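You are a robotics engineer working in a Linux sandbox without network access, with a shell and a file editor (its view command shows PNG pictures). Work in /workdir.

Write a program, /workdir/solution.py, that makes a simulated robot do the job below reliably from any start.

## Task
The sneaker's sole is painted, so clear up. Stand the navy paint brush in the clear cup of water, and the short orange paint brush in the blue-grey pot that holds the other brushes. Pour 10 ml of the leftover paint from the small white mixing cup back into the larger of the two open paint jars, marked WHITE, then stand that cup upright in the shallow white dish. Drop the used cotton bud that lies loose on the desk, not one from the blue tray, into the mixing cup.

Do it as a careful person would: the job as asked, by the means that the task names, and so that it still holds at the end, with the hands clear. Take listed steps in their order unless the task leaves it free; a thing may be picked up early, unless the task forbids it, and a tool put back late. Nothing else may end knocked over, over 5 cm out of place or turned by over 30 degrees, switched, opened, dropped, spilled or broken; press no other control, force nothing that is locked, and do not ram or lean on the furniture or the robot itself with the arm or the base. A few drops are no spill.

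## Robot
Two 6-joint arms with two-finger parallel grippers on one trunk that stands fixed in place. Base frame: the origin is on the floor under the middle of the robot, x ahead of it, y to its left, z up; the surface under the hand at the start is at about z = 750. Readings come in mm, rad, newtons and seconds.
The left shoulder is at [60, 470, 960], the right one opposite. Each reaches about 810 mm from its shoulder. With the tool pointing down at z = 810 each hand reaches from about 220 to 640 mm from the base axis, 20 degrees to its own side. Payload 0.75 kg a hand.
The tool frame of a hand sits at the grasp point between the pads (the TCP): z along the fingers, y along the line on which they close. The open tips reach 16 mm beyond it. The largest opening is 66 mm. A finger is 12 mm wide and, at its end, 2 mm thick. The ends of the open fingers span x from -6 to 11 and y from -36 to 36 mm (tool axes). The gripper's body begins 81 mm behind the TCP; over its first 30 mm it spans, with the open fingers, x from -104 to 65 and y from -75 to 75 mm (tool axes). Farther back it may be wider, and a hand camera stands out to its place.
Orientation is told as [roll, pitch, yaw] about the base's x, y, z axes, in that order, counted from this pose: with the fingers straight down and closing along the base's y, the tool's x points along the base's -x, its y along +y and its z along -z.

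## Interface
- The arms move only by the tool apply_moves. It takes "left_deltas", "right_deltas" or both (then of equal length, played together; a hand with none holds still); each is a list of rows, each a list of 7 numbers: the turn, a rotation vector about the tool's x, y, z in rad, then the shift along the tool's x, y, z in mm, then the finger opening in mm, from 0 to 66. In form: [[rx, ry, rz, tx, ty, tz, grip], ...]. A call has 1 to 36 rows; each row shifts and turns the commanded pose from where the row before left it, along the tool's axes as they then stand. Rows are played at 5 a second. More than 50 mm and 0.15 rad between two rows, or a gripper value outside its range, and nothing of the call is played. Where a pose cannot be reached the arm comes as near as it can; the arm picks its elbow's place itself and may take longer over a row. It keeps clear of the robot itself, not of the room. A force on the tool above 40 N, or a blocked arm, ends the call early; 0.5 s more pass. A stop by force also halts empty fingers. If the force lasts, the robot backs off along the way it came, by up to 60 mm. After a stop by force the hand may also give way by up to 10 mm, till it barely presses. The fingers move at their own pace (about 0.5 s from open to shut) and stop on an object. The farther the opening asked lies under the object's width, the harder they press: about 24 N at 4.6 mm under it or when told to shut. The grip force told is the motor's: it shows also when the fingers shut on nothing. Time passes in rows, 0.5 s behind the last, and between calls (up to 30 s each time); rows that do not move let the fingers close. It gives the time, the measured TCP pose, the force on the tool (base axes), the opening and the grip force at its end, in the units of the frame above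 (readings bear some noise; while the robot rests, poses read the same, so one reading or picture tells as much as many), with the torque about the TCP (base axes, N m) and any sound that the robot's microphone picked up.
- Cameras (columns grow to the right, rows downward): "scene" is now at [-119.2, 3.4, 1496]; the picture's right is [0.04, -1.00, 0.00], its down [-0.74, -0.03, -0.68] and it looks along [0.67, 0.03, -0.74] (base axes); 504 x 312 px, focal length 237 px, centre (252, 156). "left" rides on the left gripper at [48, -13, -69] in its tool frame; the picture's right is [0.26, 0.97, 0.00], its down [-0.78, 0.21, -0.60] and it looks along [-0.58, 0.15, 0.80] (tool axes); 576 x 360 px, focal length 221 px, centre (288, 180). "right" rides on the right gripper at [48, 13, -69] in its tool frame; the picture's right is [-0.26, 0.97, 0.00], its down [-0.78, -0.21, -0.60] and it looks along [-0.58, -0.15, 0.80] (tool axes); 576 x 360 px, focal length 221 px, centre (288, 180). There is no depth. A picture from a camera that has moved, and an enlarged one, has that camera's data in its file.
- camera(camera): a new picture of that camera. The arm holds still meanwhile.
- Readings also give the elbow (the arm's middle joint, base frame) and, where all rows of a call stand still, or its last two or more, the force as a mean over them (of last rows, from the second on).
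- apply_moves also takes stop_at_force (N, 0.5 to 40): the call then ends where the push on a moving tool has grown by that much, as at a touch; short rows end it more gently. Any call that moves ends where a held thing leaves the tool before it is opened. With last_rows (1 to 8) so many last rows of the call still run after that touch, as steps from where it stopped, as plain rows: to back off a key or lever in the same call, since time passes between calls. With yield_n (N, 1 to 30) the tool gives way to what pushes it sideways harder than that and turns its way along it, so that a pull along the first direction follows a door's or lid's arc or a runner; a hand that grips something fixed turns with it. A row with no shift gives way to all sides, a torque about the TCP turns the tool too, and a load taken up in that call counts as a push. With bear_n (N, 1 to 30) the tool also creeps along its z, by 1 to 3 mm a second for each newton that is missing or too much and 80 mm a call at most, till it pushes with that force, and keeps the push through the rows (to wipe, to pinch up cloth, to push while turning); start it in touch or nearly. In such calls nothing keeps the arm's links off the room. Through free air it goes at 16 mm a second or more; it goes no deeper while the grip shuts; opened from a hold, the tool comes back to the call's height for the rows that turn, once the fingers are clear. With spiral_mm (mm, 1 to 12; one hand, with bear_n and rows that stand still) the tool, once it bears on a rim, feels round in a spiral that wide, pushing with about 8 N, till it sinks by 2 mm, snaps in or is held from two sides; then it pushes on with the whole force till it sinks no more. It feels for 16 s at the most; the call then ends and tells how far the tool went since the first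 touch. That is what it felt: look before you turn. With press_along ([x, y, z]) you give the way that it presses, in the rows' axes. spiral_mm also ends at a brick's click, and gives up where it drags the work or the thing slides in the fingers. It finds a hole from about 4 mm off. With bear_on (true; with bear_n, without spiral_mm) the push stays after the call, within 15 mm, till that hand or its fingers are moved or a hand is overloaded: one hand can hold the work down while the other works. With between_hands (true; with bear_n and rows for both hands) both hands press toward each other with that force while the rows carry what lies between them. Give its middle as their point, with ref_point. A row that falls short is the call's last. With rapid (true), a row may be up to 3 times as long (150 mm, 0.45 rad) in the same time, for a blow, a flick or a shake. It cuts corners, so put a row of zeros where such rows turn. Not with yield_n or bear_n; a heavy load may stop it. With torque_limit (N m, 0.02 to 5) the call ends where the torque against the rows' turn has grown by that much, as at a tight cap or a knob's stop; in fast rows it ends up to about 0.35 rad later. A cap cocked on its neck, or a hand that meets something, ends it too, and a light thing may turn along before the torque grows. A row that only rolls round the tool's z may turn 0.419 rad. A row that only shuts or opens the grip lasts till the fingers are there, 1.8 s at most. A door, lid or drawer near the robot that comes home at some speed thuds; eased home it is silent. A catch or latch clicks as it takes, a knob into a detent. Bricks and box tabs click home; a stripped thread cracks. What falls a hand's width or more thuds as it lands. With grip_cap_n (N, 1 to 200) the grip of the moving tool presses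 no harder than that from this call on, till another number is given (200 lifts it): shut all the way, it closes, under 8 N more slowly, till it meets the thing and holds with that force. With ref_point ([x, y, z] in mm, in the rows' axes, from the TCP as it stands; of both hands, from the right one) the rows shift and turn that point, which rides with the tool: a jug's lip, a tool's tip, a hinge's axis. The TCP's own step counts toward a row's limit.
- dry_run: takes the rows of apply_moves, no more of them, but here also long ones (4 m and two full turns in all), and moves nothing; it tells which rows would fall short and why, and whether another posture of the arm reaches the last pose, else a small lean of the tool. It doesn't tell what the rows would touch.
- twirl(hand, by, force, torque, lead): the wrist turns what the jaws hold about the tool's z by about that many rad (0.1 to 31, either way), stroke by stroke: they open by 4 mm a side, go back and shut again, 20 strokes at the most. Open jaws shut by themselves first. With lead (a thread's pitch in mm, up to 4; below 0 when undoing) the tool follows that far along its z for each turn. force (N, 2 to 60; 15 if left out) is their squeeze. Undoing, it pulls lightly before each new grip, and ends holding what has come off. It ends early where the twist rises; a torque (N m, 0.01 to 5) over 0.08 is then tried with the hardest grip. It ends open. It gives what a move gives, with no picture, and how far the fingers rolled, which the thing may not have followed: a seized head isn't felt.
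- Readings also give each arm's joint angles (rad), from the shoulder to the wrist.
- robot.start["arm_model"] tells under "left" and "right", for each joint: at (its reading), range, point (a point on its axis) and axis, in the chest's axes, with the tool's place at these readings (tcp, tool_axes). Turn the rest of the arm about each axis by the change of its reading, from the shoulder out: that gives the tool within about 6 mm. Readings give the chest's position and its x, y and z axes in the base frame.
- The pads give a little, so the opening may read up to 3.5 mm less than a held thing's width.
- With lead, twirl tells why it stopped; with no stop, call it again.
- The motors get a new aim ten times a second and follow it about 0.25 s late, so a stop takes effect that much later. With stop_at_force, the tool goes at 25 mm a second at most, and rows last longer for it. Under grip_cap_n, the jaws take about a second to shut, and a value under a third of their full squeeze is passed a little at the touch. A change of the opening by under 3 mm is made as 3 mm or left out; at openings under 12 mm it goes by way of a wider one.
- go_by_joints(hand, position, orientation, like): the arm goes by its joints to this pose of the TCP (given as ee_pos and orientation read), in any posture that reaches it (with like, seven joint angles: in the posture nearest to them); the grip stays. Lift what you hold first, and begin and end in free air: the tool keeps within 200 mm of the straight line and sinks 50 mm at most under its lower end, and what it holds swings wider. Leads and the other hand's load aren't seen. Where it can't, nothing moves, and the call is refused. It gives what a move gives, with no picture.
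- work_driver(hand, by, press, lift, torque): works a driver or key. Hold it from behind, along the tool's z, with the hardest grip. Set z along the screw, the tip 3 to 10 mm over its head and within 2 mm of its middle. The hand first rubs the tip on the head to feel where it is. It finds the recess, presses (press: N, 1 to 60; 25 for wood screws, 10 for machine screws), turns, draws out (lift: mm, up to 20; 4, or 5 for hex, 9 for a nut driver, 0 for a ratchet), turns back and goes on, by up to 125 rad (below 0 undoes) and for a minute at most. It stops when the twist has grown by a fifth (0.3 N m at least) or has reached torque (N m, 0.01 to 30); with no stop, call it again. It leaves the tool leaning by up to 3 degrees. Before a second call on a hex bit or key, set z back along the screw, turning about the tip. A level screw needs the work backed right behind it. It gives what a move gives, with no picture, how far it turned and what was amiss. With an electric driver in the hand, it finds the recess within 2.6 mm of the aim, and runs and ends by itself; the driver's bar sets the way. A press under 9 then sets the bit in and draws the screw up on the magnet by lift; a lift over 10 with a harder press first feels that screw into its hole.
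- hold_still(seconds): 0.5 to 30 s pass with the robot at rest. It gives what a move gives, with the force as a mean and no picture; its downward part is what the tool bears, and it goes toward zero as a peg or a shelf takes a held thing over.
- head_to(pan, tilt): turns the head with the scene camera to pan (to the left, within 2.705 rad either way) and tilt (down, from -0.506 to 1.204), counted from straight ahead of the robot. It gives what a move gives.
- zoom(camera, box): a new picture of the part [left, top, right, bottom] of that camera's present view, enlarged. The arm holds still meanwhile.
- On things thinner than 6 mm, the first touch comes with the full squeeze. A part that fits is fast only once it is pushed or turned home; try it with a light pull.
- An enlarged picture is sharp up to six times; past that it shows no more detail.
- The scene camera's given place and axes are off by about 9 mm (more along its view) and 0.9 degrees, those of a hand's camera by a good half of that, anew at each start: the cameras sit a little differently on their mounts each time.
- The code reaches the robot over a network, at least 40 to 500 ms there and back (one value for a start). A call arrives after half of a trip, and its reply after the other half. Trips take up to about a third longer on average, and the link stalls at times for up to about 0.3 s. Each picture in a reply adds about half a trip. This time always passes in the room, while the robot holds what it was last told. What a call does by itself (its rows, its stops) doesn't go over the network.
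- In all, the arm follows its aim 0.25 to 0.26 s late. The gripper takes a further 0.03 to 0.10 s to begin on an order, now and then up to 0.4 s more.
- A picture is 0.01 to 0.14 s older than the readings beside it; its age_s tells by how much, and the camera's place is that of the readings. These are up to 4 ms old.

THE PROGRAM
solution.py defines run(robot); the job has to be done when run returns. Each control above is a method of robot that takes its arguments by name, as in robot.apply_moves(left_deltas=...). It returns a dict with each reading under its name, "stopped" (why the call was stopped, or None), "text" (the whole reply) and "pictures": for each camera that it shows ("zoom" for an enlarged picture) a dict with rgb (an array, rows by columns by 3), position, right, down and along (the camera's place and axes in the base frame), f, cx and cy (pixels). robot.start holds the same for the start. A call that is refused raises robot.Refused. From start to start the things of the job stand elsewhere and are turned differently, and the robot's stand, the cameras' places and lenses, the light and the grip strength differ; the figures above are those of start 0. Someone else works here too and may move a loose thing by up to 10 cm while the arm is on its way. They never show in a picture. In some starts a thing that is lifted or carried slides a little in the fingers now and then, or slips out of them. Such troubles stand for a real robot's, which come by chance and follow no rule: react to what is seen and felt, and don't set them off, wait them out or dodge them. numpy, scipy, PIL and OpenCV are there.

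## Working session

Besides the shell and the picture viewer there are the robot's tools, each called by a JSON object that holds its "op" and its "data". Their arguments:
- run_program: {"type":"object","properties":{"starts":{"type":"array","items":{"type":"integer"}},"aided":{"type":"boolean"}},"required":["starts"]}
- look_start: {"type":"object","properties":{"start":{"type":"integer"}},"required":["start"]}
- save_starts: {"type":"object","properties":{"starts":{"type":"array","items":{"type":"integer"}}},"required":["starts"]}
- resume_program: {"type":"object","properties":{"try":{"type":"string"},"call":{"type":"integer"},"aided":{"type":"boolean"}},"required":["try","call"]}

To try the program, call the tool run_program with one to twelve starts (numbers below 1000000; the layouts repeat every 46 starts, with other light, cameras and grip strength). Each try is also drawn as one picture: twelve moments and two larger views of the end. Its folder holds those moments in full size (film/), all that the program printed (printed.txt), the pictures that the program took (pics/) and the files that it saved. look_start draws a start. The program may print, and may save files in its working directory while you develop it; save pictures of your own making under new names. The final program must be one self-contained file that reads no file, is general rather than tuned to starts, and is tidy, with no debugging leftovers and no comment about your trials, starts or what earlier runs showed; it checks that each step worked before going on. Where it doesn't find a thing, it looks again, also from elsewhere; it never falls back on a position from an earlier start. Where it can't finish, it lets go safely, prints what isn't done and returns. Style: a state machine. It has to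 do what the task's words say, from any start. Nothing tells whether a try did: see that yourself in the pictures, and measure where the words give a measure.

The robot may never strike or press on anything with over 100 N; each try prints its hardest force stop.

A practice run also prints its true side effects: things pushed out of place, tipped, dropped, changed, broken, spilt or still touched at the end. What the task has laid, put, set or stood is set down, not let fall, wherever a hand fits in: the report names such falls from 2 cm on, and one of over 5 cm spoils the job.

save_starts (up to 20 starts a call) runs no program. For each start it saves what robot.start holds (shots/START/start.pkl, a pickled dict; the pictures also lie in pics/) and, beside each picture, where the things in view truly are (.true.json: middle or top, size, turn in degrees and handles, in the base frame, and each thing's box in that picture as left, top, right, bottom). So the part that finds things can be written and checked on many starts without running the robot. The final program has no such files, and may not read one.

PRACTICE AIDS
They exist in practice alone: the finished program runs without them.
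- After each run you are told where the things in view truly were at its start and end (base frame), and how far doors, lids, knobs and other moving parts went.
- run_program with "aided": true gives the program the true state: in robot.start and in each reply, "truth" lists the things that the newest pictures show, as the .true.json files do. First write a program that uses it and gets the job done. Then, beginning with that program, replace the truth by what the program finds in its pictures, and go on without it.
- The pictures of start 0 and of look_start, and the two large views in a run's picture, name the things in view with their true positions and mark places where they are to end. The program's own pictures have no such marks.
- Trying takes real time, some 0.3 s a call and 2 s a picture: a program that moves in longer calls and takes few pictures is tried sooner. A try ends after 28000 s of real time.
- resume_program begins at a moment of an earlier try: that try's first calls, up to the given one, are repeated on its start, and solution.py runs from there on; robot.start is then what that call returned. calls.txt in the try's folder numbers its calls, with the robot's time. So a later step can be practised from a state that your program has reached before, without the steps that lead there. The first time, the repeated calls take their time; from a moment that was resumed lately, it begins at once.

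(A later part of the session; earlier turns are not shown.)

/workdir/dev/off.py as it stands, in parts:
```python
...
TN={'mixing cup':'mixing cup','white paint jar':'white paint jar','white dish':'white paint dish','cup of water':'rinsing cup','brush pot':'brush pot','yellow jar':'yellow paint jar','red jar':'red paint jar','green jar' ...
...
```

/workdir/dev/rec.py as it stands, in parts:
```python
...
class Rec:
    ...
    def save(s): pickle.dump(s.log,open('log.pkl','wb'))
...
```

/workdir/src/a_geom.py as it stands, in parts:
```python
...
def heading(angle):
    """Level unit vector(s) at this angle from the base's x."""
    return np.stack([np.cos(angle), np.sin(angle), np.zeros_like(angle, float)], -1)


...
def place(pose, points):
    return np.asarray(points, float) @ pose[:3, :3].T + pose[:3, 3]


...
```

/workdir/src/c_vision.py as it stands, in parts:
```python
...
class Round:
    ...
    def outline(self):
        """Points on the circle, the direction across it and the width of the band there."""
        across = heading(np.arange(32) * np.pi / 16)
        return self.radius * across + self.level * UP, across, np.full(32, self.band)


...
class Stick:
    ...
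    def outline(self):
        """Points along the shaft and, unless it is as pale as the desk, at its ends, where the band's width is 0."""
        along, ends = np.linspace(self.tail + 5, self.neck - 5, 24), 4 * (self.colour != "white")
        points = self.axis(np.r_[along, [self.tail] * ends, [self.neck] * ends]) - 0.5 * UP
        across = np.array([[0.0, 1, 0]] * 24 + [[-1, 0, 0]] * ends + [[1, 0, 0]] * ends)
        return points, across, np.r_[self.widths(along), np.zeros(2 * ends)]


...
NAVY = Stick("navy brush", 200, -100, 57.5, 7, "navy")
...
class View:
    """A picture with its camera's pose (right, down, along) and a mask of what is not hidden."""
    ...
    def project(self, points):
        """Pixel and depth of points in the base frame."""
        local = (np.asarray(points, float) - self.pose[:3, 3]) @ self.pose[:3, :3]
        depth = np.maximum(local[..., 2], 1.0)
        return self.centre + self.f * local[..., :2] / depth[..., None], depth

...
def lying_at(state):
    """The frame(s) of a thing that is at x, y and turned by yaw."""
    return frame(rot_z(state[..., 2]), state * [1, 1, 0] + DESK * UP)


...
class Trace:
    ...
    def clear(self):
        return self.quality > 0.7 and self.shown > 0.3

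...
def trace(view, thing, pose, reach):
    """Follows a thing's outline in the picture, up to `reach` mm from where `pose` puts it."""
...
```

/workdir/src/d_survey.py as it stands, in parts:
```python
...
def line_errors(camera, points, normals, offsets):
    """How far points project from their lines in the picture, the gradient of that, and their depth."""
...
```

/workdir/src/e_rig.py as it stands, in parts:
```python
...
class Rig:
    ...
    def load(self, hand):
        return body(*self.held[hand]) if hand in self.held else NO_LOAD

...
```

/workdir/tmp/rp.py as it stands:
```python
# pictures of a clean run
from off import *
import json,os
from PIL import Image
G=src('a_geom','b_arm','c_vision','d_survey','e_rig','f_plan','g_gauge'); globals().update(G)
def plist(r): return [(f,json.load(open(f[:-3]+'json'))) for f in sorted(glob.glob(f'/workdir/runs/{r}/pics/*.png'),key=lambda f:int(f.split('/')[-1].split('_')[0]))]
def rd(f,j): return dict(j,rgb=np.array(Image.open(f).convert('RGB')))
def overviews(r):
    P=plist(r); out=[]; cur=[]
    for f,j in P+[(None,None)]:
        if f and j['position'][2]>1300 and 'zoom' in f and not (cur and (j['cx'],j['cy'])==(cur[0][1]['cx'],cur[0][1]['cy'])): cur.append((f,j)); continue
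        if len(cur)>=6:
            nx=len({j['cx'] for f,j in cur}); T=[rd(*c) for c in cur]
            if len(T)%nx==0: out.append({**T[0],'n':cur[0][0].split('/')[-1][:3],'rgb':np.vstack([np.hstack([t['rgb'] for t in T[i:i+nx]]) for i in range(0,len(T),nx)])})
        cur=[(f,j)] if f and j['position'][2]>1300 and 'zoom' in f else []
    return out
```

```bash
cd /workdir && cat src/g_gauge.py; sed -n 1,403p src/e_rig.py
```

```text
# ---------------------------------------------------------------------------- close measurements

def contour(thing, eye):
    """Points on the edges that a stick or the cup shows to an eye, and the edges' directions; all in its own frame."""
    if isinstance(thing, Stick):
        along = np.linspace(thing.tail + 1, thing.neck - 1, 50)
        across = unit(np.cross(AHEAD, eye - thing.axis(0)))
        side, ends = across * thing.widths(along)[:, None] / 2, thing.axis([thing.tail, thing.neck]).repeat(6, 0)
        return (np.vstack([thing.axis(along) + side, thing.axis(along) - side, ends]),
                np.repeat([AHEAD, across], [2 * len(along), len(ends)], 0))
    foot, taper = 21.1, 0.13
    graze = np.arccos((foot + taper * eye[2]) / np.hypot(*eye[:2]))
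    circle, near = heading(np.arange(48) * np.pi / 24), heading(bearing(eye) + np.linspace(-0.9, 0.9, 24) * graze)
    sides = np.repeat(heading(bearing(eye) + np.array([graze, -graze])), 16, 0)
    heights = np.tile(np.linspace(3, 42, 16), 2)[:, None]
    return (np.vstack([thing.bore[-1][1] * circle + thing.height * UP, thing.girth * circle + thing.height * UP,
                       foot * near, (foot + taper * heights) * sides + heights * UP]),
            np.vstack([np.cross(UP, np.vstack([circle, circle, near])), taper * sides + UP]))


def fit_hold(views, thing, hold):
    """How clearly pictures that are posed in the tool frame show a held thing, and at which pose."""
    contours = [contour(thing, place(np.linalg.inv(hold), view.pose[:3, 3])) for view in views]
    contours = [place(hold, np.stack([own, own + 0.2 * tangents])) for own, tangents in contours]
    scale, spread = np.r_[[1.5 * DEG] * 3, 1, 1, 1], np.array([2, 4, 2, 5, 2, 5])

    def evidence(changes, fields):
        """The votes of the edges and their weights, which are less where an edge points at the camera."""
        axes, votes, weights = rot(changes[:, :3] * scale[:3]).transpose(0, 2, 1), [], []
        for view, points, field in zip(views, contours, fields):
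            (pixels, ahead), (depth, _) = view.project(points[:, None] @ axes + changes[:, None, 3:])
            seen = sample(view.clear, pixels, order=0, mode="constant") * (depth > 15)
            votes.append(edge_votes(field, pixels, ahead))
            weights.append(seen * np.minimum(1, np.linalg.norm(ahead - pixels, axis=-1) * depth / view.f / 0.17))
        return np.hstack(votes), np.hstack(weights)

    def score(changes, fields):
        votes, weights = evidence(changes, fields)
        surprise = np.log1p((changes / spread) ** 2) @ [3, 1, 3, 1, 3, 1]
        return ((votes - 0.15) * weights).mean(1) - 0.012 * surprise

    edges = [edge_field(view.log, 0.06) * view.clear for view in views]
    fields = [[blurred(field, blur) for field in edges] for blur in (3, 2, 1)]
    trials = np.column_stack(combinations(0, np.arange(-24, 25, 2), 0, np.arange(-12, 13, 3), 0, np.arange(-12, 13, 3)))
    change = best_climb(score, trials * 1.0, fields, (1.0, 0.5, 0.15), 3)[1]
    votes, weights = evidence(change[None], fields[-1])
    return (votes * weights).sum() / (weights.sum() + 3), frame(rot(change[:3] * scale[:3]), change[3:]) @ hold


def leaning_sticks(view, desk, vessel, thing, end):
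    """How clearly a picture that is posed in a vessel's frame shows sticks of this kind which lean in it
    with that end down, and the balls round each; best first."""
    (floor, narrow), (rim, wide) = vessel.bore[0], vessel.bore[-1]
    top, across, share = combinations(np.arange(0, 360, 3) * DEG, np.arange(-80, 81, 8) * DEG, (1.0, 0.6))
    feet = (floor + 2) * UP - (share * (narrow - 3))[:, None] * heading(top + across)
    ways = unit(rim * UP + (wide - thing.level) * heading(top) - feet)
    along = np.linspace(thing.tail, thing.neck, 30)
    points = feet[:, None] + (thing.length / 2 - end * along)[:, None] * ways[:, None]
    pixels, depth = view.project(points)
    scale, ahead = view.f / depth, view.project(points + ways[:, None])[0] - pixels + 1e-9
    image = cv2.GaussianBlur(view.channel(thing.colour), (0, 0), thing.thick / 8 * np.median(scale))
    side = unit(ahead)[..., ::-1] * [1, -1] * ((thing.widths(along) / 2 + 2) * scale)[..., None]
    ridge = sample(image, pixels) - np.maximum(sample(image, pixels + side), sample(image, pixels - side))
    votes = np.tanh(ridge.clip(0) / clear_contrast(thing))
    votes *= HAS_COLOUR[thing.colour](*(sample(view.log[..., k], pixels) - desk[k] for k in range(3)))
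    seen = view.sees(points) & (points[..., 2] > 0.55 * rim) & through_opening(view, points, rim * UP, wide - 2)
    weights = seen * np.linalg.norm(ahead, axis=-1) / scale
    scores, found = (votes * weights).sum(1) / (weights.sum(1) + 2) - 0.15 * (1 - share), []
    for index in np.argsort(-scores)[:300]:
        if all(np.linalg.norm(pixels[index, 15] - pixels[other, 15]) > 9 * scale[index, 15] for other in found):
            found.append(index)
    return [(scores[index], rod(feet[index], feet[index] + thing.length * ways[index], 5)) for index in found[:3]]


def through_opening(view, points, middle, radius):
    """Whether the camera sees these points above a round opening, or through it."""
    sight = view.pose[:3, 3] - points
    at_rim = points + sight * (middle[2] - points[..., 2:]) / sight[..., 2:]
    return (points[..., 2] > middle[2]) | (np.linalg.norm(at_rim - middle, axis=-1) < radius)


def paint_height(views, vessel):
    """The height at which the paint meets a vessel's wall, from pictures that are posed in the vessel's frame."""
    (rim, wide), around = vessel.bore[-1], heading(np.arange(120) * 3 * DEG)
    heights, scores = np.arange(vessel.bore[0][0] - 8, rim - 3, 0.1), 0
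    weights = [1.01 - unit(view.pose[:3, 3] - rim * UP)[2] ** 2 for view in views]   # from above, heights look alike
    for view, weight in zip(views, weights):
        gray = cv2.GaussianBlur(view.log.mean(2), (0, 0), 0.7)

        def brighter_inside(points):
            inner, outer = (sample(gray, view.project(points + way * around)[0]) for way in (-0.2, 0.2))
            return np.tanh((inner - outer) / 0.04) * view.sees(points)

        x, y, less = combinations(np.arange(-2, 2.1, 0.2), np.arange(-2, 2.1, 0.2), (0.1, 0.35))
        middles = np.column_stack([x, y, np.full(len(x), rim)])
        middle = middles[brighter_inside(middles[:, None] + (wide - less)[:, None, None] * around).sum(1).argmin()]
        radii = vessel.inner_radius(heights) + np.array([[-0.3], [0], [0.3]])
        points = middle + np.outer(heights - rim, UP)[:, None] + radii[..., None, None] * around
        scores += weight * (brighter_inside(points) * through_opening(view, points, middle, wide - 0.7)).mean(2).max(0)
    scores = gaussian_filter1d(scores / sum(weights), 1.5)
    if scores.max() < 0.08:
        raise Trouble(f"the paint's edge in the {vessel.name} does not show")
    return heights[scores.argmax()]
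# ---------------------------------------------------------------------------- seeing and moving among the things

PARKED = {hand: frame(tool_axes(0), [300, 470 * side, 1050]) for hand, side in SIDE.items()}
NO_LOAD = np.zeros((0, 4))
PLATFORM_EDGE, PLATFORM_TOP = 182.0, 832.0   # of the slab that the arms stand on; it overhangs the desk
PLATFORM = np.array([[PLATFORM_EDGE - 1e5, 0, 1e5, 0, PLATFORM_TOP]])   # as a huge cylinder


def hand_balls(hand, opening):
    """Balls (x, y, z, radius) that cover a gripper in its tool frame; the first four are the fingers' ends."""
    half, side = opening / 2, SIDE[hand]
    fingers = [(2, way * (half + y), z, r) for y, z, r in ((1, 11, 6), (3, 0, 8), (7, -17, 13), (12, -40, 19),
                                                           (14, -65, 22)) for way in (1, -1)]
    rail = [(x, y, -92, 15) for x in (-12, 12) for y in (-61, -41, 41, 61)]
    case = [(0, 15, -103, 30), (0, -15, -103, 30), (50, -13 * side, -75, 15), (38, -13 * side, -100, 20),
            (-86, 0, -116, 34), (-50, 0, -118, 27), (0, 0, -135, 42), (0, 0, -170, 38)]
    return np.array(fingers + rail + case, float)


def rod(start, end, radius):
    """A row of balls."""
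    points = np.linspace(start, end, int(np.linalg.norm(np.subtract(end, start)) / 14) + 2)
    return np.column_stack([points, np.full(len(points), radius)])


ANY_BRUSHES = np.vstack([rod(30 * way + 100 * UP, 72 * way + 170 * UP, 12) for way in heading(COMPASS[::2])])


def body(thing, pose):
    """Balls that cover a stick or the mixing cup."""
    if isinstance(thing, Stick):
        return rod(*place(pose, thing.axis([-thing.length / 2, thing.length / 2])), 4)
    return rod(*place(pose, [22 * UP, 30 * UP]), thing.girth)


def hull(thing):
    """Corners of a convex body round a thing, in its own frame."""
    if isinstance(thing, Stick):
        ends = thing.axis([-thing.length / 2, thing.length / 2])
        return np.vstack([ends + [0, way * thing.thick / 2, 0] for way in (1, -1)])
    return np.vstack([thing.girth * heading(COMPASS) + thing.height * UP, 0.8 * thing.girth * heading(COMPASS)])


def clutter_columns(view):
    """Upright cylinders (x, y, radius, foot, top) wherever the picture allows for something that stands."""
    tint = cv2.GaussianBlur(view.log, (0, 0), 1.5) - view.desk_colour(WORK_AREA)
    cloth = tint[..., 2] - tint[..., 1] > 0.35
    solid = ((np.ptp(tint, axis=2) > 0.3) | (tint.max(2) < -0.85)) & ~cloth
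    solid = cv2.morphologyEx(solid.astype(np.uint8), cv2.MORPH_CLOSE, np.ones((3, 3)))
    solid = cv2.morphologyEx(solid, cv2.MORPH_OPEN, cv2.getStructuringElement(cv2.MORPH_ELLIPSE, (15, 15)))
    heights = np.arange(8, 110, 10)
    grids = [Grid([492, 0], DESK + height, (253, 640), 12) for height in heights]
    filled = np.array([view.flatten(solid, grid)[0] > 0 for grid in grids])
    counts = np.maximum(np.cumprod(filled, 0).sum(0), (np.cumprod(filled[2:], 0).sum(0) + 2) * filled[2] * filled[3])
    rows, columns = np.nonzero(counts)
    return np.column_stack([grids[0].point(rows, columns)[:, :2], np.full((len(rows), 2), [8, DESK]),
                            DESK + heights[counts[rows, columns] - 1] + 2])


def unseen_columns():
    """The same over the back of the desk, where white things would go unnoticed, and taller beyond the picture."""
    x, y = combinations(np.arange(200.0, 881, 40), np.arange(-840, 841, 40))
    beyond = (x > 780) | (np.abs(y) > 670)
    columns = np.column_stack([x, y, np.full((len(x), 2), [28, DESK]), DESK + np.where(beyond, 240, 105)])
    return columns[beyond | (x > 520)]


class Rig:
    """The robot, with what it knows of its own errors and of the desk."""

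    def __init__(self, robot):
        self.robot = robot
        self.arms = {hand: Arm(robot, hand) for hand in SIDE}
        self.survey = Survey()
        self.clutter, self.unseen = np.zeros((0, 5)), unseen_columns()
        self.standing = {POT: ANY_BRUSHES}   # vessel: balls round what stands in it, from its foot
        self.held = {}                       # hand: a thing and its pose in the tool frame
        self.shunned = []                    # tool poses at which something went wrong
        self.wide = None

    # -------- where things are

    def tool(self, hand):
        return forward(hand, self.arms[hand].q + self.survey.offsets(hand))

    def joints(self, hand, pose):
        """The readings at which the tool truly has this pose."""
        return inverse(hand, pose) - self.survey.offsets(hand)

    def load(self, hand):
        return body(*self.held[hand]) if hand in self.held else NO_LOAD

    def holds_cup(self, hand):
        return hand in self.held and self.held[hand][0] is CUP

    def obstacles(self, ignore=()):
        """Upright cylinders round everything on the desk."""
        parts = [PLATFORM, self.clutter, self.unseen]
        for thing in self.survey.marks:
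            if thing in ignore:
                continue
            spot = self.survey.spot(thing)
            if isinstance(thing, Round):
                parts.append([[*spot[:2], thing.girth, DESK, DESK + thing.height]])
                balls = self.standing.get(thing, NO_LOAD) + np.r_[spot, 0]
            else:
                balls = body(thing, lying_at(self.survey.state(thing)))
            parts.append(np.column_stack([balls[:, [0, 1, 3]], balls[:, 2] - balls[:, 3], balls[:, 2] + balls[:, 3]]))
        return np.vstack(parts)

    def balls(self, hand, q, opening):
        """Balls round the hand and the forearm at these readings."""
        tool, _, points = chain(hand, q + self.survey.offsets(hand))
        own = hand_balls(hand, opening)
        forearm = np.column_stack([np.linspace(points[3], points[2], 5), np.full(5, 42)])
        return tool, np.vstack([np.column_stack([place(tool, own[:, :3]), own[:, 3]]), forearm])

    def clearance(self, hand, q, obstacles, opening=None, load=NO_LOAD):
        """Least distance of the arm and its load from the obstacles and, but for the fingers, from the desk."""
        tool, balls = self.balls(hand, q, self.arms[hand].grip if opening is None else opening)
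        above_desk = (balls[10:, 2] - balls[10:, 3]).min() - DESK
        balls = np.vstack([balls, np.column_stack([place(tool, load[:, :3]), load[:, 3]])])
        return min(above_desk, distance_to(balls, obstacles))

    def crowding(self, hand, path, obstacles, opening, load=NO_LOAD):
        """A cost for how near the arm comes to the obstacles; infinite if too near."""
        least = np.inf
        for q in path:
            least = min(least, self.clearance(hand, q, obstacles, opening, load))
            if least < 3:
                return np.inf
        return 5 * max(0, 1 - least / 28) ** 2

    def easiest(self, hand, costs, poses, surcharge):
        """Cost and index of the best of some options, each a row of tool poses; (inf, None) if none will do.

        To an option's own cost come those for nearing the joints' ends or a shunned pose, for a
        stretched elbow, at which friction reads as a large force, and `surcharge(index, joints)`.
        """
        paths = self.joints(hand, poses)
        room = joint_room(paths).min(1)
        costs = costs + 2 * np.clip(1 - room / 0.35, 0, 1) ** 2 + 20 * np.clip(0.95 - paths[..., 2].min(1), 0, 1) ** 2
        for pose in self.shunned:
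            apart = np.linalg.norm(poses[..., :3, :] - pose[:3], axis=-2) @ [1.5, 1.5, 1.5, 1 / 100]
            costs += 5 * np.clip(1 - apart.min(1) / 2, 0, 1)
        costs[(room < 0.02) | (np.abs(np.diff(paths, axis=1)).max((1, 2), initial=0) > 1.5)] = np.inf
        best, patience = (np.inf, None), 200
        for index in np.argsort(costs):
            if costs[index] >= best[0] or patience == 0:
                break
            total = costs[index] + surcharge(index, paths[index])
            patience -= best[1] is not None
            if total < best[0]:
                best = (total, index)
        return best

    # -------- moving

    def straight(self, hand, start, end):
        distance, angle = gap(start, end)
        shares = np.linspace(0, 1, int(max(distance / 15, angle / 0.08)) + 2)
        return [self.joints(hand, pose) for pose in between(start, end, shares)]

    def leg(self, hand, start, end, level):
        """The joint path between two poses: straight for the tool if that is kept `level` or does not turn."""
        if level or gap(start, end)[1] < 0.01:
            return np.array(self.straight(hand, start, end))
        first, last = self.joints(hand, start), self.joints(hand, end)
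        return np.linspace(first, last, int(np.abs(last - first).max() / 0.07) + 2)

    def raised(self, hand, pose, height):
        """The pose lifted to that height, and drawn toward the shoulder as far as the reach demands."""
        inward = unit((shoulder(hand) - pose[:3, 3]) * [1, 1, 0])
        for back in range(0, 240, 15):
            lifted = shifted(pose, UP * max(height - pose[2, 3], 0) + inward * back)
            if self.joints(hand, lifted)[2] > JOINT_LOW[2]:
                return lifted
        return pose

    def detours(self, start, goal, level):
        """A spread of poses round the way from start to goal; `level` ones are only turned about the vertical."""
        chance = np.random.default_rng(len(self.shunned))
        for pose in between(start, goal, chance.random(150)):
            turn = chance.normal(size=3) * (1.5 * UP if level else 0.5)
            yield frame(rot(turn) @ pose[:3, :3], pose[:3, 3] + 70 * (chance.normal(size=3) + UP))

    def route(self, hand, goal, level=False):
        """A short joint path to the goal that keeps well clear of everything, by A* over a few stops."""
        start, obstacles, load = self.tool(hand), self.obstacles(), self.load(hand)

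        def room(q):
            tool = forward(hand, q + self.survey.offsets(hand))
            lowest = min([place(tool, TIP * [0, 0, 1])[2], *(place(tool, load[:, :3])[:, 2] - load[:, 3])])
            return min(self.clearance(hand, q, obstacles, load=load), lowest - DESK), tool[:3, 3]

        ends = [room(self.joints(hand, pose)) for pose in (start, goal)]
        least = min(0.0, *(joint_room(self.joints(hand, pose)) for pose in (start, goal))) - 0.05

        def toll(path):
            """What a path costs for being tight; near a tight end it may be as tight as that end."""
            if joint_room(path).min() < least or np.abs(np.diff(path, axis=0)).max() > 0.45:
                return np.inf
            worst = 0.0
            for free, spot in map(room, path):
                wanted = min(30, *(there - 3 + 0.15 * np.linalg.norm(spot - end) for there, end in ends))
                worst = max(worst, (wanted - free) / max(wanted, 12))
                if worst > 0.7:
                    return np.inf
            return 8 * worst

        stops = [start, goal] + [self.raised(hand, pose, height) for pose in (start, goal)
                                 for height in (850, 900, 960, 1030, 1120) if height > pose[2, 3] + 15]
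        stops += itertools.islice((pose for pose in self.detours(start, goal, level) if joint_room(
            self.joints(hand, pose)) > 0.05 and room(self.joints(hand, pose))[0] > 30), 40)
        joints = self.joints(hand, np.array(stops))
        apart = np.linalg.norm(joints[:, None] - joints, axis=2) + 0.15
        queue, ways = [(0.0, 0.0, 0, 0, True)], {}
        while queue and 1 not in ways:
            estimate, cost, stop, before, checked = heapq.heappop(queue)
            if stop in ways or cost == np.inf:
                continue
            path = self.leg(hand, stops[before], stops[stop], level)
            if checked:
                ways[stop] = [*ways.get(before, []), *path]
                for other in range(len(stops)):
                    further = cost + apart[stop, other]
                    heapq.heappush(queue, (further + apart[other, 1], further, other, stop, False))
            else:
                extra = toll(path)
                heapq.heappush(queue, (estimate + extra, cost + extra, stop, before, True))
        if 1 not in ways:
            self.shunned.append(goal)
            raise Trouble(f"no clear way for the {hand} arm")
        return ways[1]

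    def travel(self, hand, goal, within=None):
        """Moves round what is in the way, with the other arm parked and a held cup kept upright."""
        self.park(next(other for other in SIDE if other != hand))
        self.drive(hand, goal, within)

    def drive(self, hand, goal, within=None):
        arm, level = self.arms[hand], self.holds_cup(hand)
        path = self.route(hand, goal, level)
        arm.follow(paced(hand, path, 16 if level else 32))
        if within:
            arm.settle(path[-1], within)

    def slide(self, hand, goal, step=12, within=None):
        """Moves in a straight line."""
        arm, path = self.arms[hand], self.straight(hand, self.tool(hand), goal)
        arm.follow(paced(hand, path, step))
        if within:
            arm.settle(path[-1], within)

    def is_parked(self, hand):
        return gap(self.arms[hand].pose, PARKED[hand])[0] < 60

    def park(self, hand):
        if self.is_parked(hand):
            return
        goal = forward(hand, inverse(hand, PARKED[hand]) + self.survey.offsets(hand))
        if self.holds_cup(hand):
            self.drive(hand, frame(self.held[hand][1][:3, :3].T, goal[:3, 3]))
        else:
            self.drive(hand, goal)
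            self.arms[hand].go_afresh(PARKED[hand])

    # -------- looking

    def enlarged(self, camera, view, points, most=6.0):
        """A new picture of the part of `view` that holds these points."""
        pixels, size = view.project(points)[0], np.array(view.rgb.shape[1::-1], float)
        half = size / 2 * np.clip((np.ptp(pixels, axis=0) / size).max(), 1 / most, 1)
        middle = np.clip((pixels.min(0) + pixels.max(0)) / 2, half, size - half)
        box = np.round(np.r_[middle - half, middle + half], 1).tolist()
        return View(self.robot.zoom(camera=camera, box=box)["pictures"]["zoom"])

    def head_view(self, area, height=60):
        """The head's picture of an area up to that height, pieced together from enlarged ones."""
        wide = self.wide
        pixels, size = wide.project(area.corners(height))[0], np.array(wide.rgb.shape[1::-1])
        low, high = np.maximum(pixels.min(0), 0), np.minimum(pixels.max(0), size)
        tile = size / np.clip(round(900 / wide.f), 3, 5)
        counts = np.ceil((high - low) / tile - 0.1).clip(1).astype(int)
        origin = np.clip((low + high - counts * tile) / 2, 0, np.maximum(size - counts * tile, 0)).round()
        tiles = [[self.robot.zoom(camera="scene", box=np.r_[origin + tile * [i, j], origin + tile * [i + 1, j + 1]]
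                                  .round(1).tolist())["pictures"]["zoom"] for i in range(counts[0])]
                 for j in range(counts[1])]
        view = View({**tiles[0][0], "rgb": np.vstack([np.hstack([tile["rgb"] for tile in row]) for row in tiles])})
        shot = self.survey.new_shot("head", view.pose)
        view.pose = self.survey.camera(shot)[0]
        view.hide(np.column_stack(combinations((0, PLATFORM_EDGE), (-600, 600), PLATFORM_TOP)), 0)
        for hand, arm in self.arms.items():
            for *middle, radius in self.balls(hand, arm.q, arm.grip)[1]:
                pixel, depth = view.project(middle)
                centre = pixel.clip(-2e4, 2e4).astype(int).tolist()
                cv2.circle(view.clear, centre, int(view.f * (radius + 7) / depth), 0, -1)
        return shot, view

    def hiding(self, hand, q, points):
        """The share of these points that the arm hides from the head."""
        balls, eye = self.balls(hand, q, 0)[1], self.wide.pose[:3, 3]
        passing = np.linalg.norm(np.cross(unit(points - eye)[:, None], balls[:, :3] - eye), axis=2)
        return (passing < balls[:, 3] + 7).any(1).mean()

    def picture(self, hand):
        """The arm's readings at rest and the picture of its camera."""
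        self.arms[hand].rest()
        return self.arms[hand].q, View(self.robot.camera(camera=hand)["pictures"][hand])

    def mask_fingers(self, hand, view, opening):
        own = view.posed(self.survey.mount(hand))
        for side in (1, -1):
            own.hide(finger_corners(opening, side), 1.5)

    def mask_things(self, view):
        """Masks the opaque vessels and what stands in them, whose edges can pass for a stick."""
        for thing in self.survey.marks:
            if isinstance(thing, Round) and thing is not GLASS:
                corners = np.vstack([hull(thing), self.standing.get(thing, NO_LOAD)[:, :3]])
                view.hide(self.survey.spot(thing) + corners, 4)
        return view

    def look(self, hand, target=None, detail=None, most=3.0):
        """Looks with a hand's camera, also closer at the points `detail`; a `target` in view has to show clearly."""
        q, view = self.picture(hand)
        shot = self.survey.new_shot(hand, q)
        view.pose = self.survey.camera(shot)[0]
        views = [view] if detail is None else [view, self.enlarged(hand, view, detail, most)]
        for view in views:
            self.mask_fingers(hand, view, self.arms[hand].width)
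            if hand in self.held:
                thing, hold = self.held[hand]
                view.posed(self.survey.mount(hand)).hide(place(hold, hull(thing)), 2)
        seen = self.survey.absorb(shot, views, self.survey.landmarks(), 7.0, target)
        if target and seen[target].missing:
            raise Missing(target)
        return views

    def close_up(self, hand, vessel, most=3.0):
        """Looks at a vessel; gives the whole picture and an enlarged one."""
        return self.look(hand, vessel, self.survey.spot(vessel) + hull(vessel) * [1.3, 1.3, 1.1], most)

    def viewpoint(self, hand, spot, turn, tilt, distance):
        """A free pose from which the camera has this spot just above the fingertips, as near as can be
        to the one asked for; `turn` counts from the arm's own direction."""
        turns, tilts, extras = combinations(np.arange(-120, 121, 15) * DEG, np.arange(-30, 46, 5) * DEG,
                                            range(0, 200, 15))
        sight = unit(np.array([-0.28, 0.075 * SIDE[hand], 1.0]))
        poses = frame(tool_axes(bearing(spot - shoulder(hand)) + turns, tilts), spot,
                      camera_mount(hand)[:3, 3] + np.outer(distance + extras, sight))
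        obstacles, load = self.obstacles(), self.load(hand)
        costs = np.abs(turns - turn) + 2 * np.abs(tilts - tilt) + extras / 60
        index = self.easiest(hand, costs, poses[:, None],
                             lambda _, path: 4 * self.crowding(hand, path, obstacles, OPEN, load))[1]
        if index is None:
            raise Trouble(f"the {hand} arm has no view of {spot.round()}")
        return poses[index]

    def calibrate(self, hand, spot):
        """Finds an arm's errors from pictures of the things round this spot."""
        pictures = []
        for views in (((0, 0, 300), (70, -15, 290), (0, -30, 280), (-70, -10, 290)), ((35, 10, 360), (-35, -20, 360))):
            for turn, tilt, distance in views:
                self.travel(hand, self.viewpoint(hand, spot, turn * DEG, tilt * DEG, distance))
                pictures.append(self.picture(hand))
            self.survey.take_tips(hand, [view for _, view in pictures])
            self.survey.solve()
            for _, view in pictures:
                self.mask_fingers(hand, view, OPEN)
            for first in range(len(pictures)):
                trial, matches = self.survey.fork(), []
                for count, (q, view) in enumerate(pictures[first:] + pictures[:first]):
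                    shot = trial.new_shot(hand, q)
                    view.pose = trial.camera(shot)[0]
                    trial.align(shot, view, (9, 4, 2.5)[min(count, 2)] * DEG)
                    matches += [seen.clear for seen in trial.absorb(shot, [view], trial.landmarks()).values()
                                if seen.shown > 0.5]
                if sum(matches) >= max(9, 0.7 * len(matches)):
                    self.survey = trial
                    return
        raise Trouble(f"the {hand} camera's pictures do not fit the head's")


def outside(cylinders, middle, radius):
    """The cylinders that stand farther than this from a point."""
    return cylinders[np.linalg.norm(cylinders[:, :2] - middle[:2], axis=1) > radius]


def distance_to(balls, cylinders):
    """The least distance between balls and upright cylinders, 50 at the most; below zero where they overlap."""
    low, high = (balls[:, :2] - balls[:, 3:]).min(0) - 50, (balls[:, :2] + balls[:, 3:]).max(0) + 50
    middles, radii = cylinders[:, :2], cylinders[:, 2:3]
    near = cylinders[((middles + radii > low) & (middles - radii < high)).all(1)]
    if not len(near):
        return 50.0
    x, y, z, radius = balls.T[:, :, None]
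    aside = np.hypot(x - near[:, 0], y - near[:, 1]) - near[:, 2]
    above = np.maximum(z - near[:, 4], near[:, 3] - z)
    apart = np.hypot(np.maximum(aside, 0), np.maximum(above, 0)) + np.minimum(np.maximum(aside, above), 0)
    return min(50.0, (apart - radius).min())
```

```bash
cd /workdir && for r in 025_start52 030_start59 029_start62 024_start51; do echo "#### $r"; awk '/== pick:navy/{p=1} /== verify_stick/{if(p){print; exit}} p' runs/$r/dbg.txt | cut -c1-170; grep -n "grasp" runs/$r/dbg.txt | head -2; done; ls runs/025_start52
```

```text
#### 025_start52
== pick:navy t=168 call 111
   look r 1mm *navy 0.92/0.8 +0 [-10.9  32.8]
   grasp right  tilt 40 bank 0 skew 0 1
== pick:navy t=182 call 116
   look r 0mm *navy 0.91/0.7 +0 [ 0.2 -0.6]
   touch 1.3
   shut: width 6.1 force [ 1.6 -3.5  8.2] toe z 1.4
   hold1 0.84 [0.  1.3 0. ] [ 3.  -0.3 -0.5] width 6.1  ('true', [31.0, -4.0, -24.0])
== insert:navy t=203 call 132
   look r 3mm  +6 
   watch 1.00/1.0/0.0
   hold2 0.66 [-0.2  0.5  0. ] [-0.  -0.2  0.6] width 6.1  ('true', [27.0, 1.0, -26.0])
   watch 1.00/1.0/3.3
   MOVED 140 navy paint brush [465.0, -79.0, 886.0] [467.0, -76.0, 844.0] t 219.2
== verify_stick:navy t=223 call 142
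34:   grasp right  tilt 40 bank 0 skew 0 1
37:   grasp right  tilt 40 bank 0 skew 0 1
#### 030_start59
== pick:navy t=159 call 109
   look r 0mm *navy 0.93/0.8 +0 [ 16.2 -31.1]
   grasp right  tilt 40 bank 0 skew 0 1
== pick:navy t=168 call 112
   look r 0mm *navy 0.89/0.6 +0 [ 0.1 -0.1]
   touch 0.4
   shut: width 5.5 force [-2.2 -1.2  7.9] toe z 0.4
   hold1 0.84 [ 0.   0.8 -0.3] [ 2.6 -0.5  0.9] width 5.2  ('true', [25.0, 3.0, -22.0])
== insert:navy t=192 call 131
   look r 1mm dish 0.20/0.6 +5 
   watch 1.00/1.0/0.0
   hold2 0.71 [-0.5  3.   0. ] [0.5 0.  2.3] width 5.2  ('true', [26.0, -2.0, -23.0])
   look r 1mm  +5 
   watch 1.00/1.0/0.0
   hold2 0.71 [-0.2 -0.7 -0.2] [-0.2  0.   0.3] width 5.2  ('true', [24.0, -3.0, -27.0])
   watch 1.00/1.0/2.6
   MOVED 143 navy paint brush [455.0, -174.0, 887.0] [452.0, -167.0, 842.0] t 209.4
== verify_stick:navy t=214 call 145
35:   grasp right  tilt 40 bank 0 skew 0 1
38:   grasp right  tilt 40 bank 0 skew 0 1
#### 029_start62
== pick:navy t=157 call 111
   look r 0mm *navy 0.82/1.0 +0 [ 22.2 -20.3]
   grasp right  tilt 10 bank 0 skew 0 1
== pick:navy t=168 call 116
   look r 0mm *navy 0.93/0.8 +0 [0.2 0.2]
   touch 1.6
   shut: width 5.4 force [-0.9 -1.   6.9] toe z 1.6
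   hold1 0.83 [0.  0.4 0.4] [ 1.9 -0.2  2.6] width 5.4  ('true', [32.0, -3.0, -5.0])
== insert:navy t=187 call 131
   look r 2mm  +2 
   watch 1.00/1.0/0.5
   hold2 0.72 [0.2 0.7 0.8] [-1.5 -0.5  3.2] width 5.4  ('true', [27.0, 3.0, -7.0])
   watch 0.99/0.3/1.5
   MOVED 140 navy paint brush [535.0, -98.0, 875.0] [525.0, -101.0, 842.0] t 205.1
== verify_stick:navy t=209 call 142
34:   grasp right  tilt 10 bank 0 skew 0 1
37:   grasp right  tilt 10 bank 0 skew 0 1
#### 024_start51
== pick:navy t=204 call 111
   look r 1mm *navy 0.84/1.0 +0 [27.8 -3.5]
   grasp right  tilt 40 bank 0 skew 15 1
== pick:navy t=217 call 116
   look r 1mm *navy 0.96/0.8 +0 [0.8 0.1]
   touch 0.7
   shut: width 6.0 force [-2.3  1.   3.9] toe z 0.8
   hold1 0.86 [ 0.  -1.4  0. ] [ 1.7 -0.2  0.5] width 6.0  ('true', [18.0, 3.0, -16.0])
== insert:navy t=243 call 132
   look r 2mm  +3 
   watch 0.99/1.0/0.0
   hold2 0.73 [ 0.5  1.  -0. ] [ 2.4 -0.5  2. ] width 6.0  ('true', [23.0, 1.0, -13.0])
   watch 0.98/0.7/4.3
   MOVED 143 navy paint brush [519.0, -17.0, 880.0] [519.0, -17.0, 842.0] t 269.1
== verify_stick:navy t=274 call 145
34:   grasp right  tilt 30 bank 0 skew 15 1
37:   grasp right  tilt 40 bank 0 skew 15 1
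calls.txt
dbg.txt
film
film.png
log.pkl
pics
printed.txt
solution.py
```

```bash
cd /workdir && cat > tmp/t9.py <<'E'
from rp import *
R=[]
for d in sorted(glob.glob('/workdir/runs/0[23]*_start*/log.pkl')):
    r=d.split('/')[-2]
    if r[:3] in('026','027','028','034'): continue
    L=pickle.load(open(d,'rb')); T={}; prev=None
    for i,(n,k,o) in enumerate(L):
        for t in o.get('truth') or []: T[t['name']]=t
        N=o.get('note') or {}
        tag=o.get('tag','')
        if tag.startswith('pick') and tag.endswith('look') and 'marks' in N and T:
            name={'navy':'navy brush','orange':'orange brush','bud':'cotton bud'}.get(tag.split(':')[1].split('/')[0])
            if name and name in N['marks'] and prev and name in prev['marks'] and TN[name] in T:
                a,b=prev['marks'][name],N['marks'][name]; c=np.array(T[TN[name]]['centre'][:2])
                ax=heading(b[2])[:2]; sd=heading(b[2]+np.pi/2)[:2]
                R.append((r,i,name,(a[:2]-c)@ax,(a[:2]-c)@sd,(b[:2]-c)@ax,(b[:2]-c)@sd))
        if 'marks' in N: prev=N
for name in('navy brush','orange brush','cotton bud'):
    X=[x for x in R if x[2]==name]; A=np.array([x[3:] for x in X]); print(name,len(X),np.percentile(np.abs(A),[50,90,100],axis=0).round(1).tolist())
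    for x in X:
        if abs(x[3])>6 or abs(x[5])>6: print('  ',x[0],x[1],np.round(x[3:]))
E
./py tmp/t9.py
```

```text
Traceback (most recent call last):
  File "/workdir/tmp/t9.py", line 19, in <module>
    X=[x for x in R if x[2]==name]; A=np.array([x[3:] for x in X]); print(name,len(X),np.percentile(np.abs(A),[50,90,100],axis=0).round(1).tolist())
                                                                                      ~~~~~~~~~~~~~^^^^^^^^^^^^^^^^^^^^^^^^^^^^^^
IndexError: index -1 is out of bounds for axis 0 with size 0
```

```bash
cd /workdir && sed -i "s/'bud':'cotton bud'/'bud':'cotton bud','cotton':'cotton bud'/; s/for name in('navy brush','orange brush','cotton bud')/for name in sorted({x[2] for x in R})/" tmp/t9.py && ./py tmp/t9.py; grep -h "== pick" runs/030_start59/dbg.txt
```

```text
== pick:navy t=159 call 109
== pick:navy t=168 call 112
== pick:orange t=242 call 169
== pick:cup t=309 call 213
== pick:bud t=420 call 277
```

```bash
cd /workdir && ./py - <<'E'
import pickle
L=pickle.load(open('runs/030_start59/log.pkl','rb'))
for i in range(100,133): 
    n,k,o=L[i]; print(i,n,o.get('tag'),list((o.get('note') or {})),[t['centre'] for t in o.get('truth') or [] if 'navy' in t['name']], (o.get('note') or {}).get('marks',{}).get('navy brush'))
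E
```

```text
100 zoom examine:navy/look ['marks', 'held', 'tools', 'mounts', 'widths', 'standing', 'pose', 'clear'] [[357.0, -349.0, 753.0]] [ 354.15493192 -346.40932961    5.25759753]
101 apply_moves inspect_pot:navy [] [[357.0, -349.0, 753.0]] None
102 hold_still inspect_pot:navy/look/picture [] [[357.0, -349.0, 753.0]] None
103 camera inspect_pot:navy/look/picture ['marks', 'held', 'tools', 'mounts', 'widths', 'standing', 'pose', 'clear'] [[357.0, -349.0, 753.0]] [ 354.29093854 -347.00563426    5.25756978]
104 zoom inspect_pot:navy/look ['marks', 'held', 'tools', 'mounts', 'widths', 'standing', 'pose', 'clear'] [[357.0, -349.0, 753.0]] [ 354.29093854 -347.00563426    5.25756978]
105 apply_moves search:navy [] [[357.0, -349.0, 753.0]] None
106 hold_still search:navy/look/picture [] [[357.0, -349.0, 753.0]] None
107 camera search:navy/look/picture ['marks', 'held', 'tools', 'mounts', 'widths', 'standing', 'pose', 'clear'] [[357.0, -349.0, 753.0]] [ 354.48261797 -346.65716202    5.25766408]
108 zoom search:navy/look ['marks', 'held', 'tools', 'mounts', 'widths', 'standing', 'pose', 'clear'] [[357.0, -349.0, 753.0]] [ 354.48261797 -346.65716202    5.25766408]
109 apply_moves pick:navy [] [[357.0, -349.0, 753.0]] None
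110 hold_still pick:navy/look/picture [] [[357.0, -349.0, 753.0]] None
111 camera pick:navy/look/picture ['marks', 'held', 'tools', 'mounts', 'widths', 'standing', 'pose', 'clear'] [[357.0, -349.0, 753.0]] [ 370.7081113  -377.75959927    5.24521412]
112 apply_moves pick:navy [] [[357.0, -349.0, 753.0]] None
113 apply_moves pick:navy [] [[357.0, -349.0, 753.0]] None
114 hold_still pick:navy/look/picture [] [[357.0, -349.0, 753.0]] None
115 camera pick:navy/look/picture ['marks', 'held', 'tools', 'mounts', 'widths', 'standing', 'pose', 'clear'] [[357.0, -349.0, 753.0]] [ 370.84301309 -377.82628774    5.24205601]
116 apply_moves pick:navy/set_grip [] [[357.0, -349.0, 753.0]] None
117 apply_moves pick:navy [] [[357.0, -349.0, 753.0]] None
118 apply_moves pick:navy [] [[357.0, -349.0, 753.0]] None
119 apply_moves pick:navy [] [[357.0, -349.0, 753.0]] None
120 apply_moves pick:navy/touch_down [] [[357.0, -349.0, 753.0]] None
121 apply_moves pick:navy/touch_down [] [[357.0, -349.0, 753.0]] None
122 apply_moves pick:navy/touch_down [] [[357.0, -349.0, 753.0]] None
123 apply_moves pick:navy/touch_down [] [[357.0, -349.0, 753.0]] None
124 apply_moves pick:navy/touch_down [] [[357.0, -349.0, 753.0]] None
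125 apply_moves pick:navy/touch_down [] [[357.0, -349.0, 753.0]] None
126 apply_moves pick:navy/set_grip [] [[358.0, -349.0, 754.0]] None
127 apply_moves pick:navy/set_grip [] [[358.0, -349.0, 754.0]] None
128 apply_moves pick:navy [] [[356.0, -350.0, 813.0]] None
129 hold_still pick:navy/picture [] [[356.0, -350.0, 813.0]] None
130 camera pick:navy/picture ['marks', 'held', 'tools', 'mounts', 'widths', 'standing', 'pose'] [[356.0, -350.0, 813.0]] None
131 apply_moves insert:navy [] [[431.0, -199.0, 986.0]] None
132 hold_still insert:navy/look/picture [] [[431.0, -199.0, 986.0]] None
```

```bash
cd /workdir && cat tmp/off.py; cat > tmp/t10.py <<'E'
from rp import *
ims=[]
for r in ('030_start59','025_start52','029_start62','024_start51'):
    L=pickle.load(open(f'/workdir/runs/{r}/log.pkl','rb')); prev=None
    for i,(n,k,o) in enumerate(L):
        N=o.get('note') or {}
        if o.get('tag','').startswith('pick:navy') and 'clear' in N: break
        if 'marks' in N: prev=N
    v=View(list(o['pictures'].values())[0]); v.pose=N['pose']; v.clear=np.unpackbits(N['clear'])[:v.clear.size].reshape(v.clear.shape)
    im=cv2.resize(v.rgb,None,fx=1.5,fy=1.5)
    for st,col in((prev['marks']['navy brush'],(0,255,0)),(N['marks']['navy brush'],(255,0,0))):
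        P=v.project(place(lying_at(st),NAVY.outline()[0]))[0]*1.5
        for p in P[[0,23,24,28]]: cv2.circle(im,p.astype(int).tolist(),3,col,1)
    st=prev['marks']['navy brush']
    for reach in(14,5):
        s=trace(v,NAVY,lying_at(st),reach)
        e=line_errors(v.pose,place(lying_at(st),s.points),s.normals,s.offsets)[0]*v.f
        print(r,reach,'q %.2f shown %.2f shift %.1f'%(s.quality,s.shown,s.shift),s.points[:,0].round().tolist(),e.round(1).tolist())
    ims.append(im)
Image.fromarray(np.vstack([np.hstack(ims[:2]),np.hstack(ims[2:])])).save('/workdir/tmp/a.png')
E
./py tmp/t10.py
```

```text
030_start59 14 q 0.97 shown 0.62 shift 10.8 [-44.0, -37.0, -31.0, -24.0, -18.0, -12.0, -5.0, 1.0, 8.0, 14.0, 20.0, 27.0, 33.0, 40.0, 46.0, 52.0, 58.0, 58.0, 58.0, 58.0] [6.1, 5.7, 5.1, 4.3, 3.8, 3.8, 3.9, 3.8, 2.2, 3.7, 2.3, 3.0, 2.9, 2.9, 2.9, 2.9, -17.1, -17.1, -17.1, -17.1]
030_start59 5 q 0.94 shown 0.62 shift 2.2 [-44.0, -37.0, -24.0, -18.0, -12.0, -5.0, 1.0, 8.0, 14.0, 20.0, 27.0, 33.0, 40.0, 46.0, 52.0, 58.0, 58.0, 58.0, 58.0] [2.6, 2.8, 4.5, 3.8, 3.8, 4.0, 3.9, 2.1, 3.9, 2.2, 3.0, 2.9, 2.9, 2.9, 2.9, -2.5, -2.5, -2.5, -2.5]
025_start52 14 q 0.99 shown 0.66 shift 10.2 [-50.0, -44.0, -37.0, -31.0, -24.0, -18.0, -12.0, -5.0, 1.0, 8.0, 14.0, 20.0, 27.0, 33.0, 40.0, 46.0, 52.0, 58.0, 58.0, 58.0, 58.0] [2.1, 2.2, 2.2, 1.8, 1.7, 3.4, 2.2, 2.7, 2.3, 2.6, 2.3, 2.5, 2.7, 2.7, 2.7, 2.7, 2.6, -15.7, -15.7, -15.7, -15.7]
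025_start52 5 q 0.96 shown 0.66 shift 2.1 [-50.0, -44.0, -37.0, -31.0, -24.0, -18.0, -12.0, -5.0, 1.0, 8.0, 14.0, 20.0, 27.0, 33.0, 40.0, 46.0, 52.0, 58.0, 58.0, 58.0, 58.0] [2.1, 2.2, 2.2, 1.8, 1.7, 3.4, 2.2, 2.7, 2.3, 2.6, 2.3, 2.5, 2.7, 2.7, 2.7, 2.7, 2.6, -1.9, -1.9, -1.9, -1.9]
029_start62 14 q 0.99 shown 0.75 shift 13.6 [-69.0, -63.0, -57.0, -50.0, -44.0, -37.0, -31.0, -24.0, -18.0, -12.0, -5.0, 1.0, 8.0, 14.0, 20.0, 27.0, 33.0, 40.0, 46.0, 52.0, 58.0, 58.0, 58.0, 58.0] [5.7, 5.4, 5.3, 5.0, 5.1, 4.9, 4.8, 4.6, 4.5, 4.4, 4.3, 4.1, 4.3, 4.1, 4.0, 3.8, 3.8, 3.7, 3.8, 4.0, -19.8, -19.8, -19.8, -19.8]
029_start62 5 q 0.91 shown 0.75 shift 3.3 [-69.0, -63.0, -57.0, -50.0, -44.0, -37.0, -31.0, -24.0, -18.0, -12.0, -5.0, 1.0, 8.0, 14.0, 20.0, 27.0, 33.0, 40.0, 46.0, 52.0, 58.0, 58.0, 58.0, 58.0] [5.7, 5.4, 5.3, 5.0, 5.1, 4.9, 4.8, 4.6, 4.5, 4.4, 4.3, 4.1, 4.3, 4.1, 4.0, 3.8, 3.8, 3.7, 3.8, 4.0, 0.2, 0.2, 0.2, 0.2]
024_start51 14 q 0.98 shown 0.75 shift 10.2 [-69.0, -63.0, -57.0, -50.0, -44.0, -37.0, -31.0, -24.0, -18.0, -12.0, -5.0, 1.0, 8.0, 14.0, 20.0, 27.0, 33.0, 40.0, 46.0, 52.0, 58.0, 58.0, 58.0, 58.0] [6.6, 6.3, 5.9, 5.6, 4.9, 4.5, 4.8, 4.9, 4.6, 4.5, 4.4, 4.3, 4.1, 4.2, 3.7, 3.6, 3.7, 3.5, 3.3, 3.1, -14.6, -14.6, -14.6, -14.6]
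024_start51 5 q 0.89 shown 0.75 shift 3.8 [-69.0, -63.0, -57.0, -50.0, -44.0, -37.0, -31.0, -24.0, -18.0, -12.0, -5.0, 1.0, 8.0, 14.0, 20.0, 27.0, 33.0, 40.0, 46.0, 52.0, 58.0, 58.0, 58.0, 58.0] [6.6, 6.3, 5.9, 5.6, 4.9, 4.5, 4.8, 4.9, 4.6, 4.5, 4.4, 4.3, 4.1, 4.2, 3.7, 3.6, 3.7, 3.5, 3.3, 3.1, -0.0, -0.0, -0.0, -0.0]cat: tmp/off.py: No such file or directory
```

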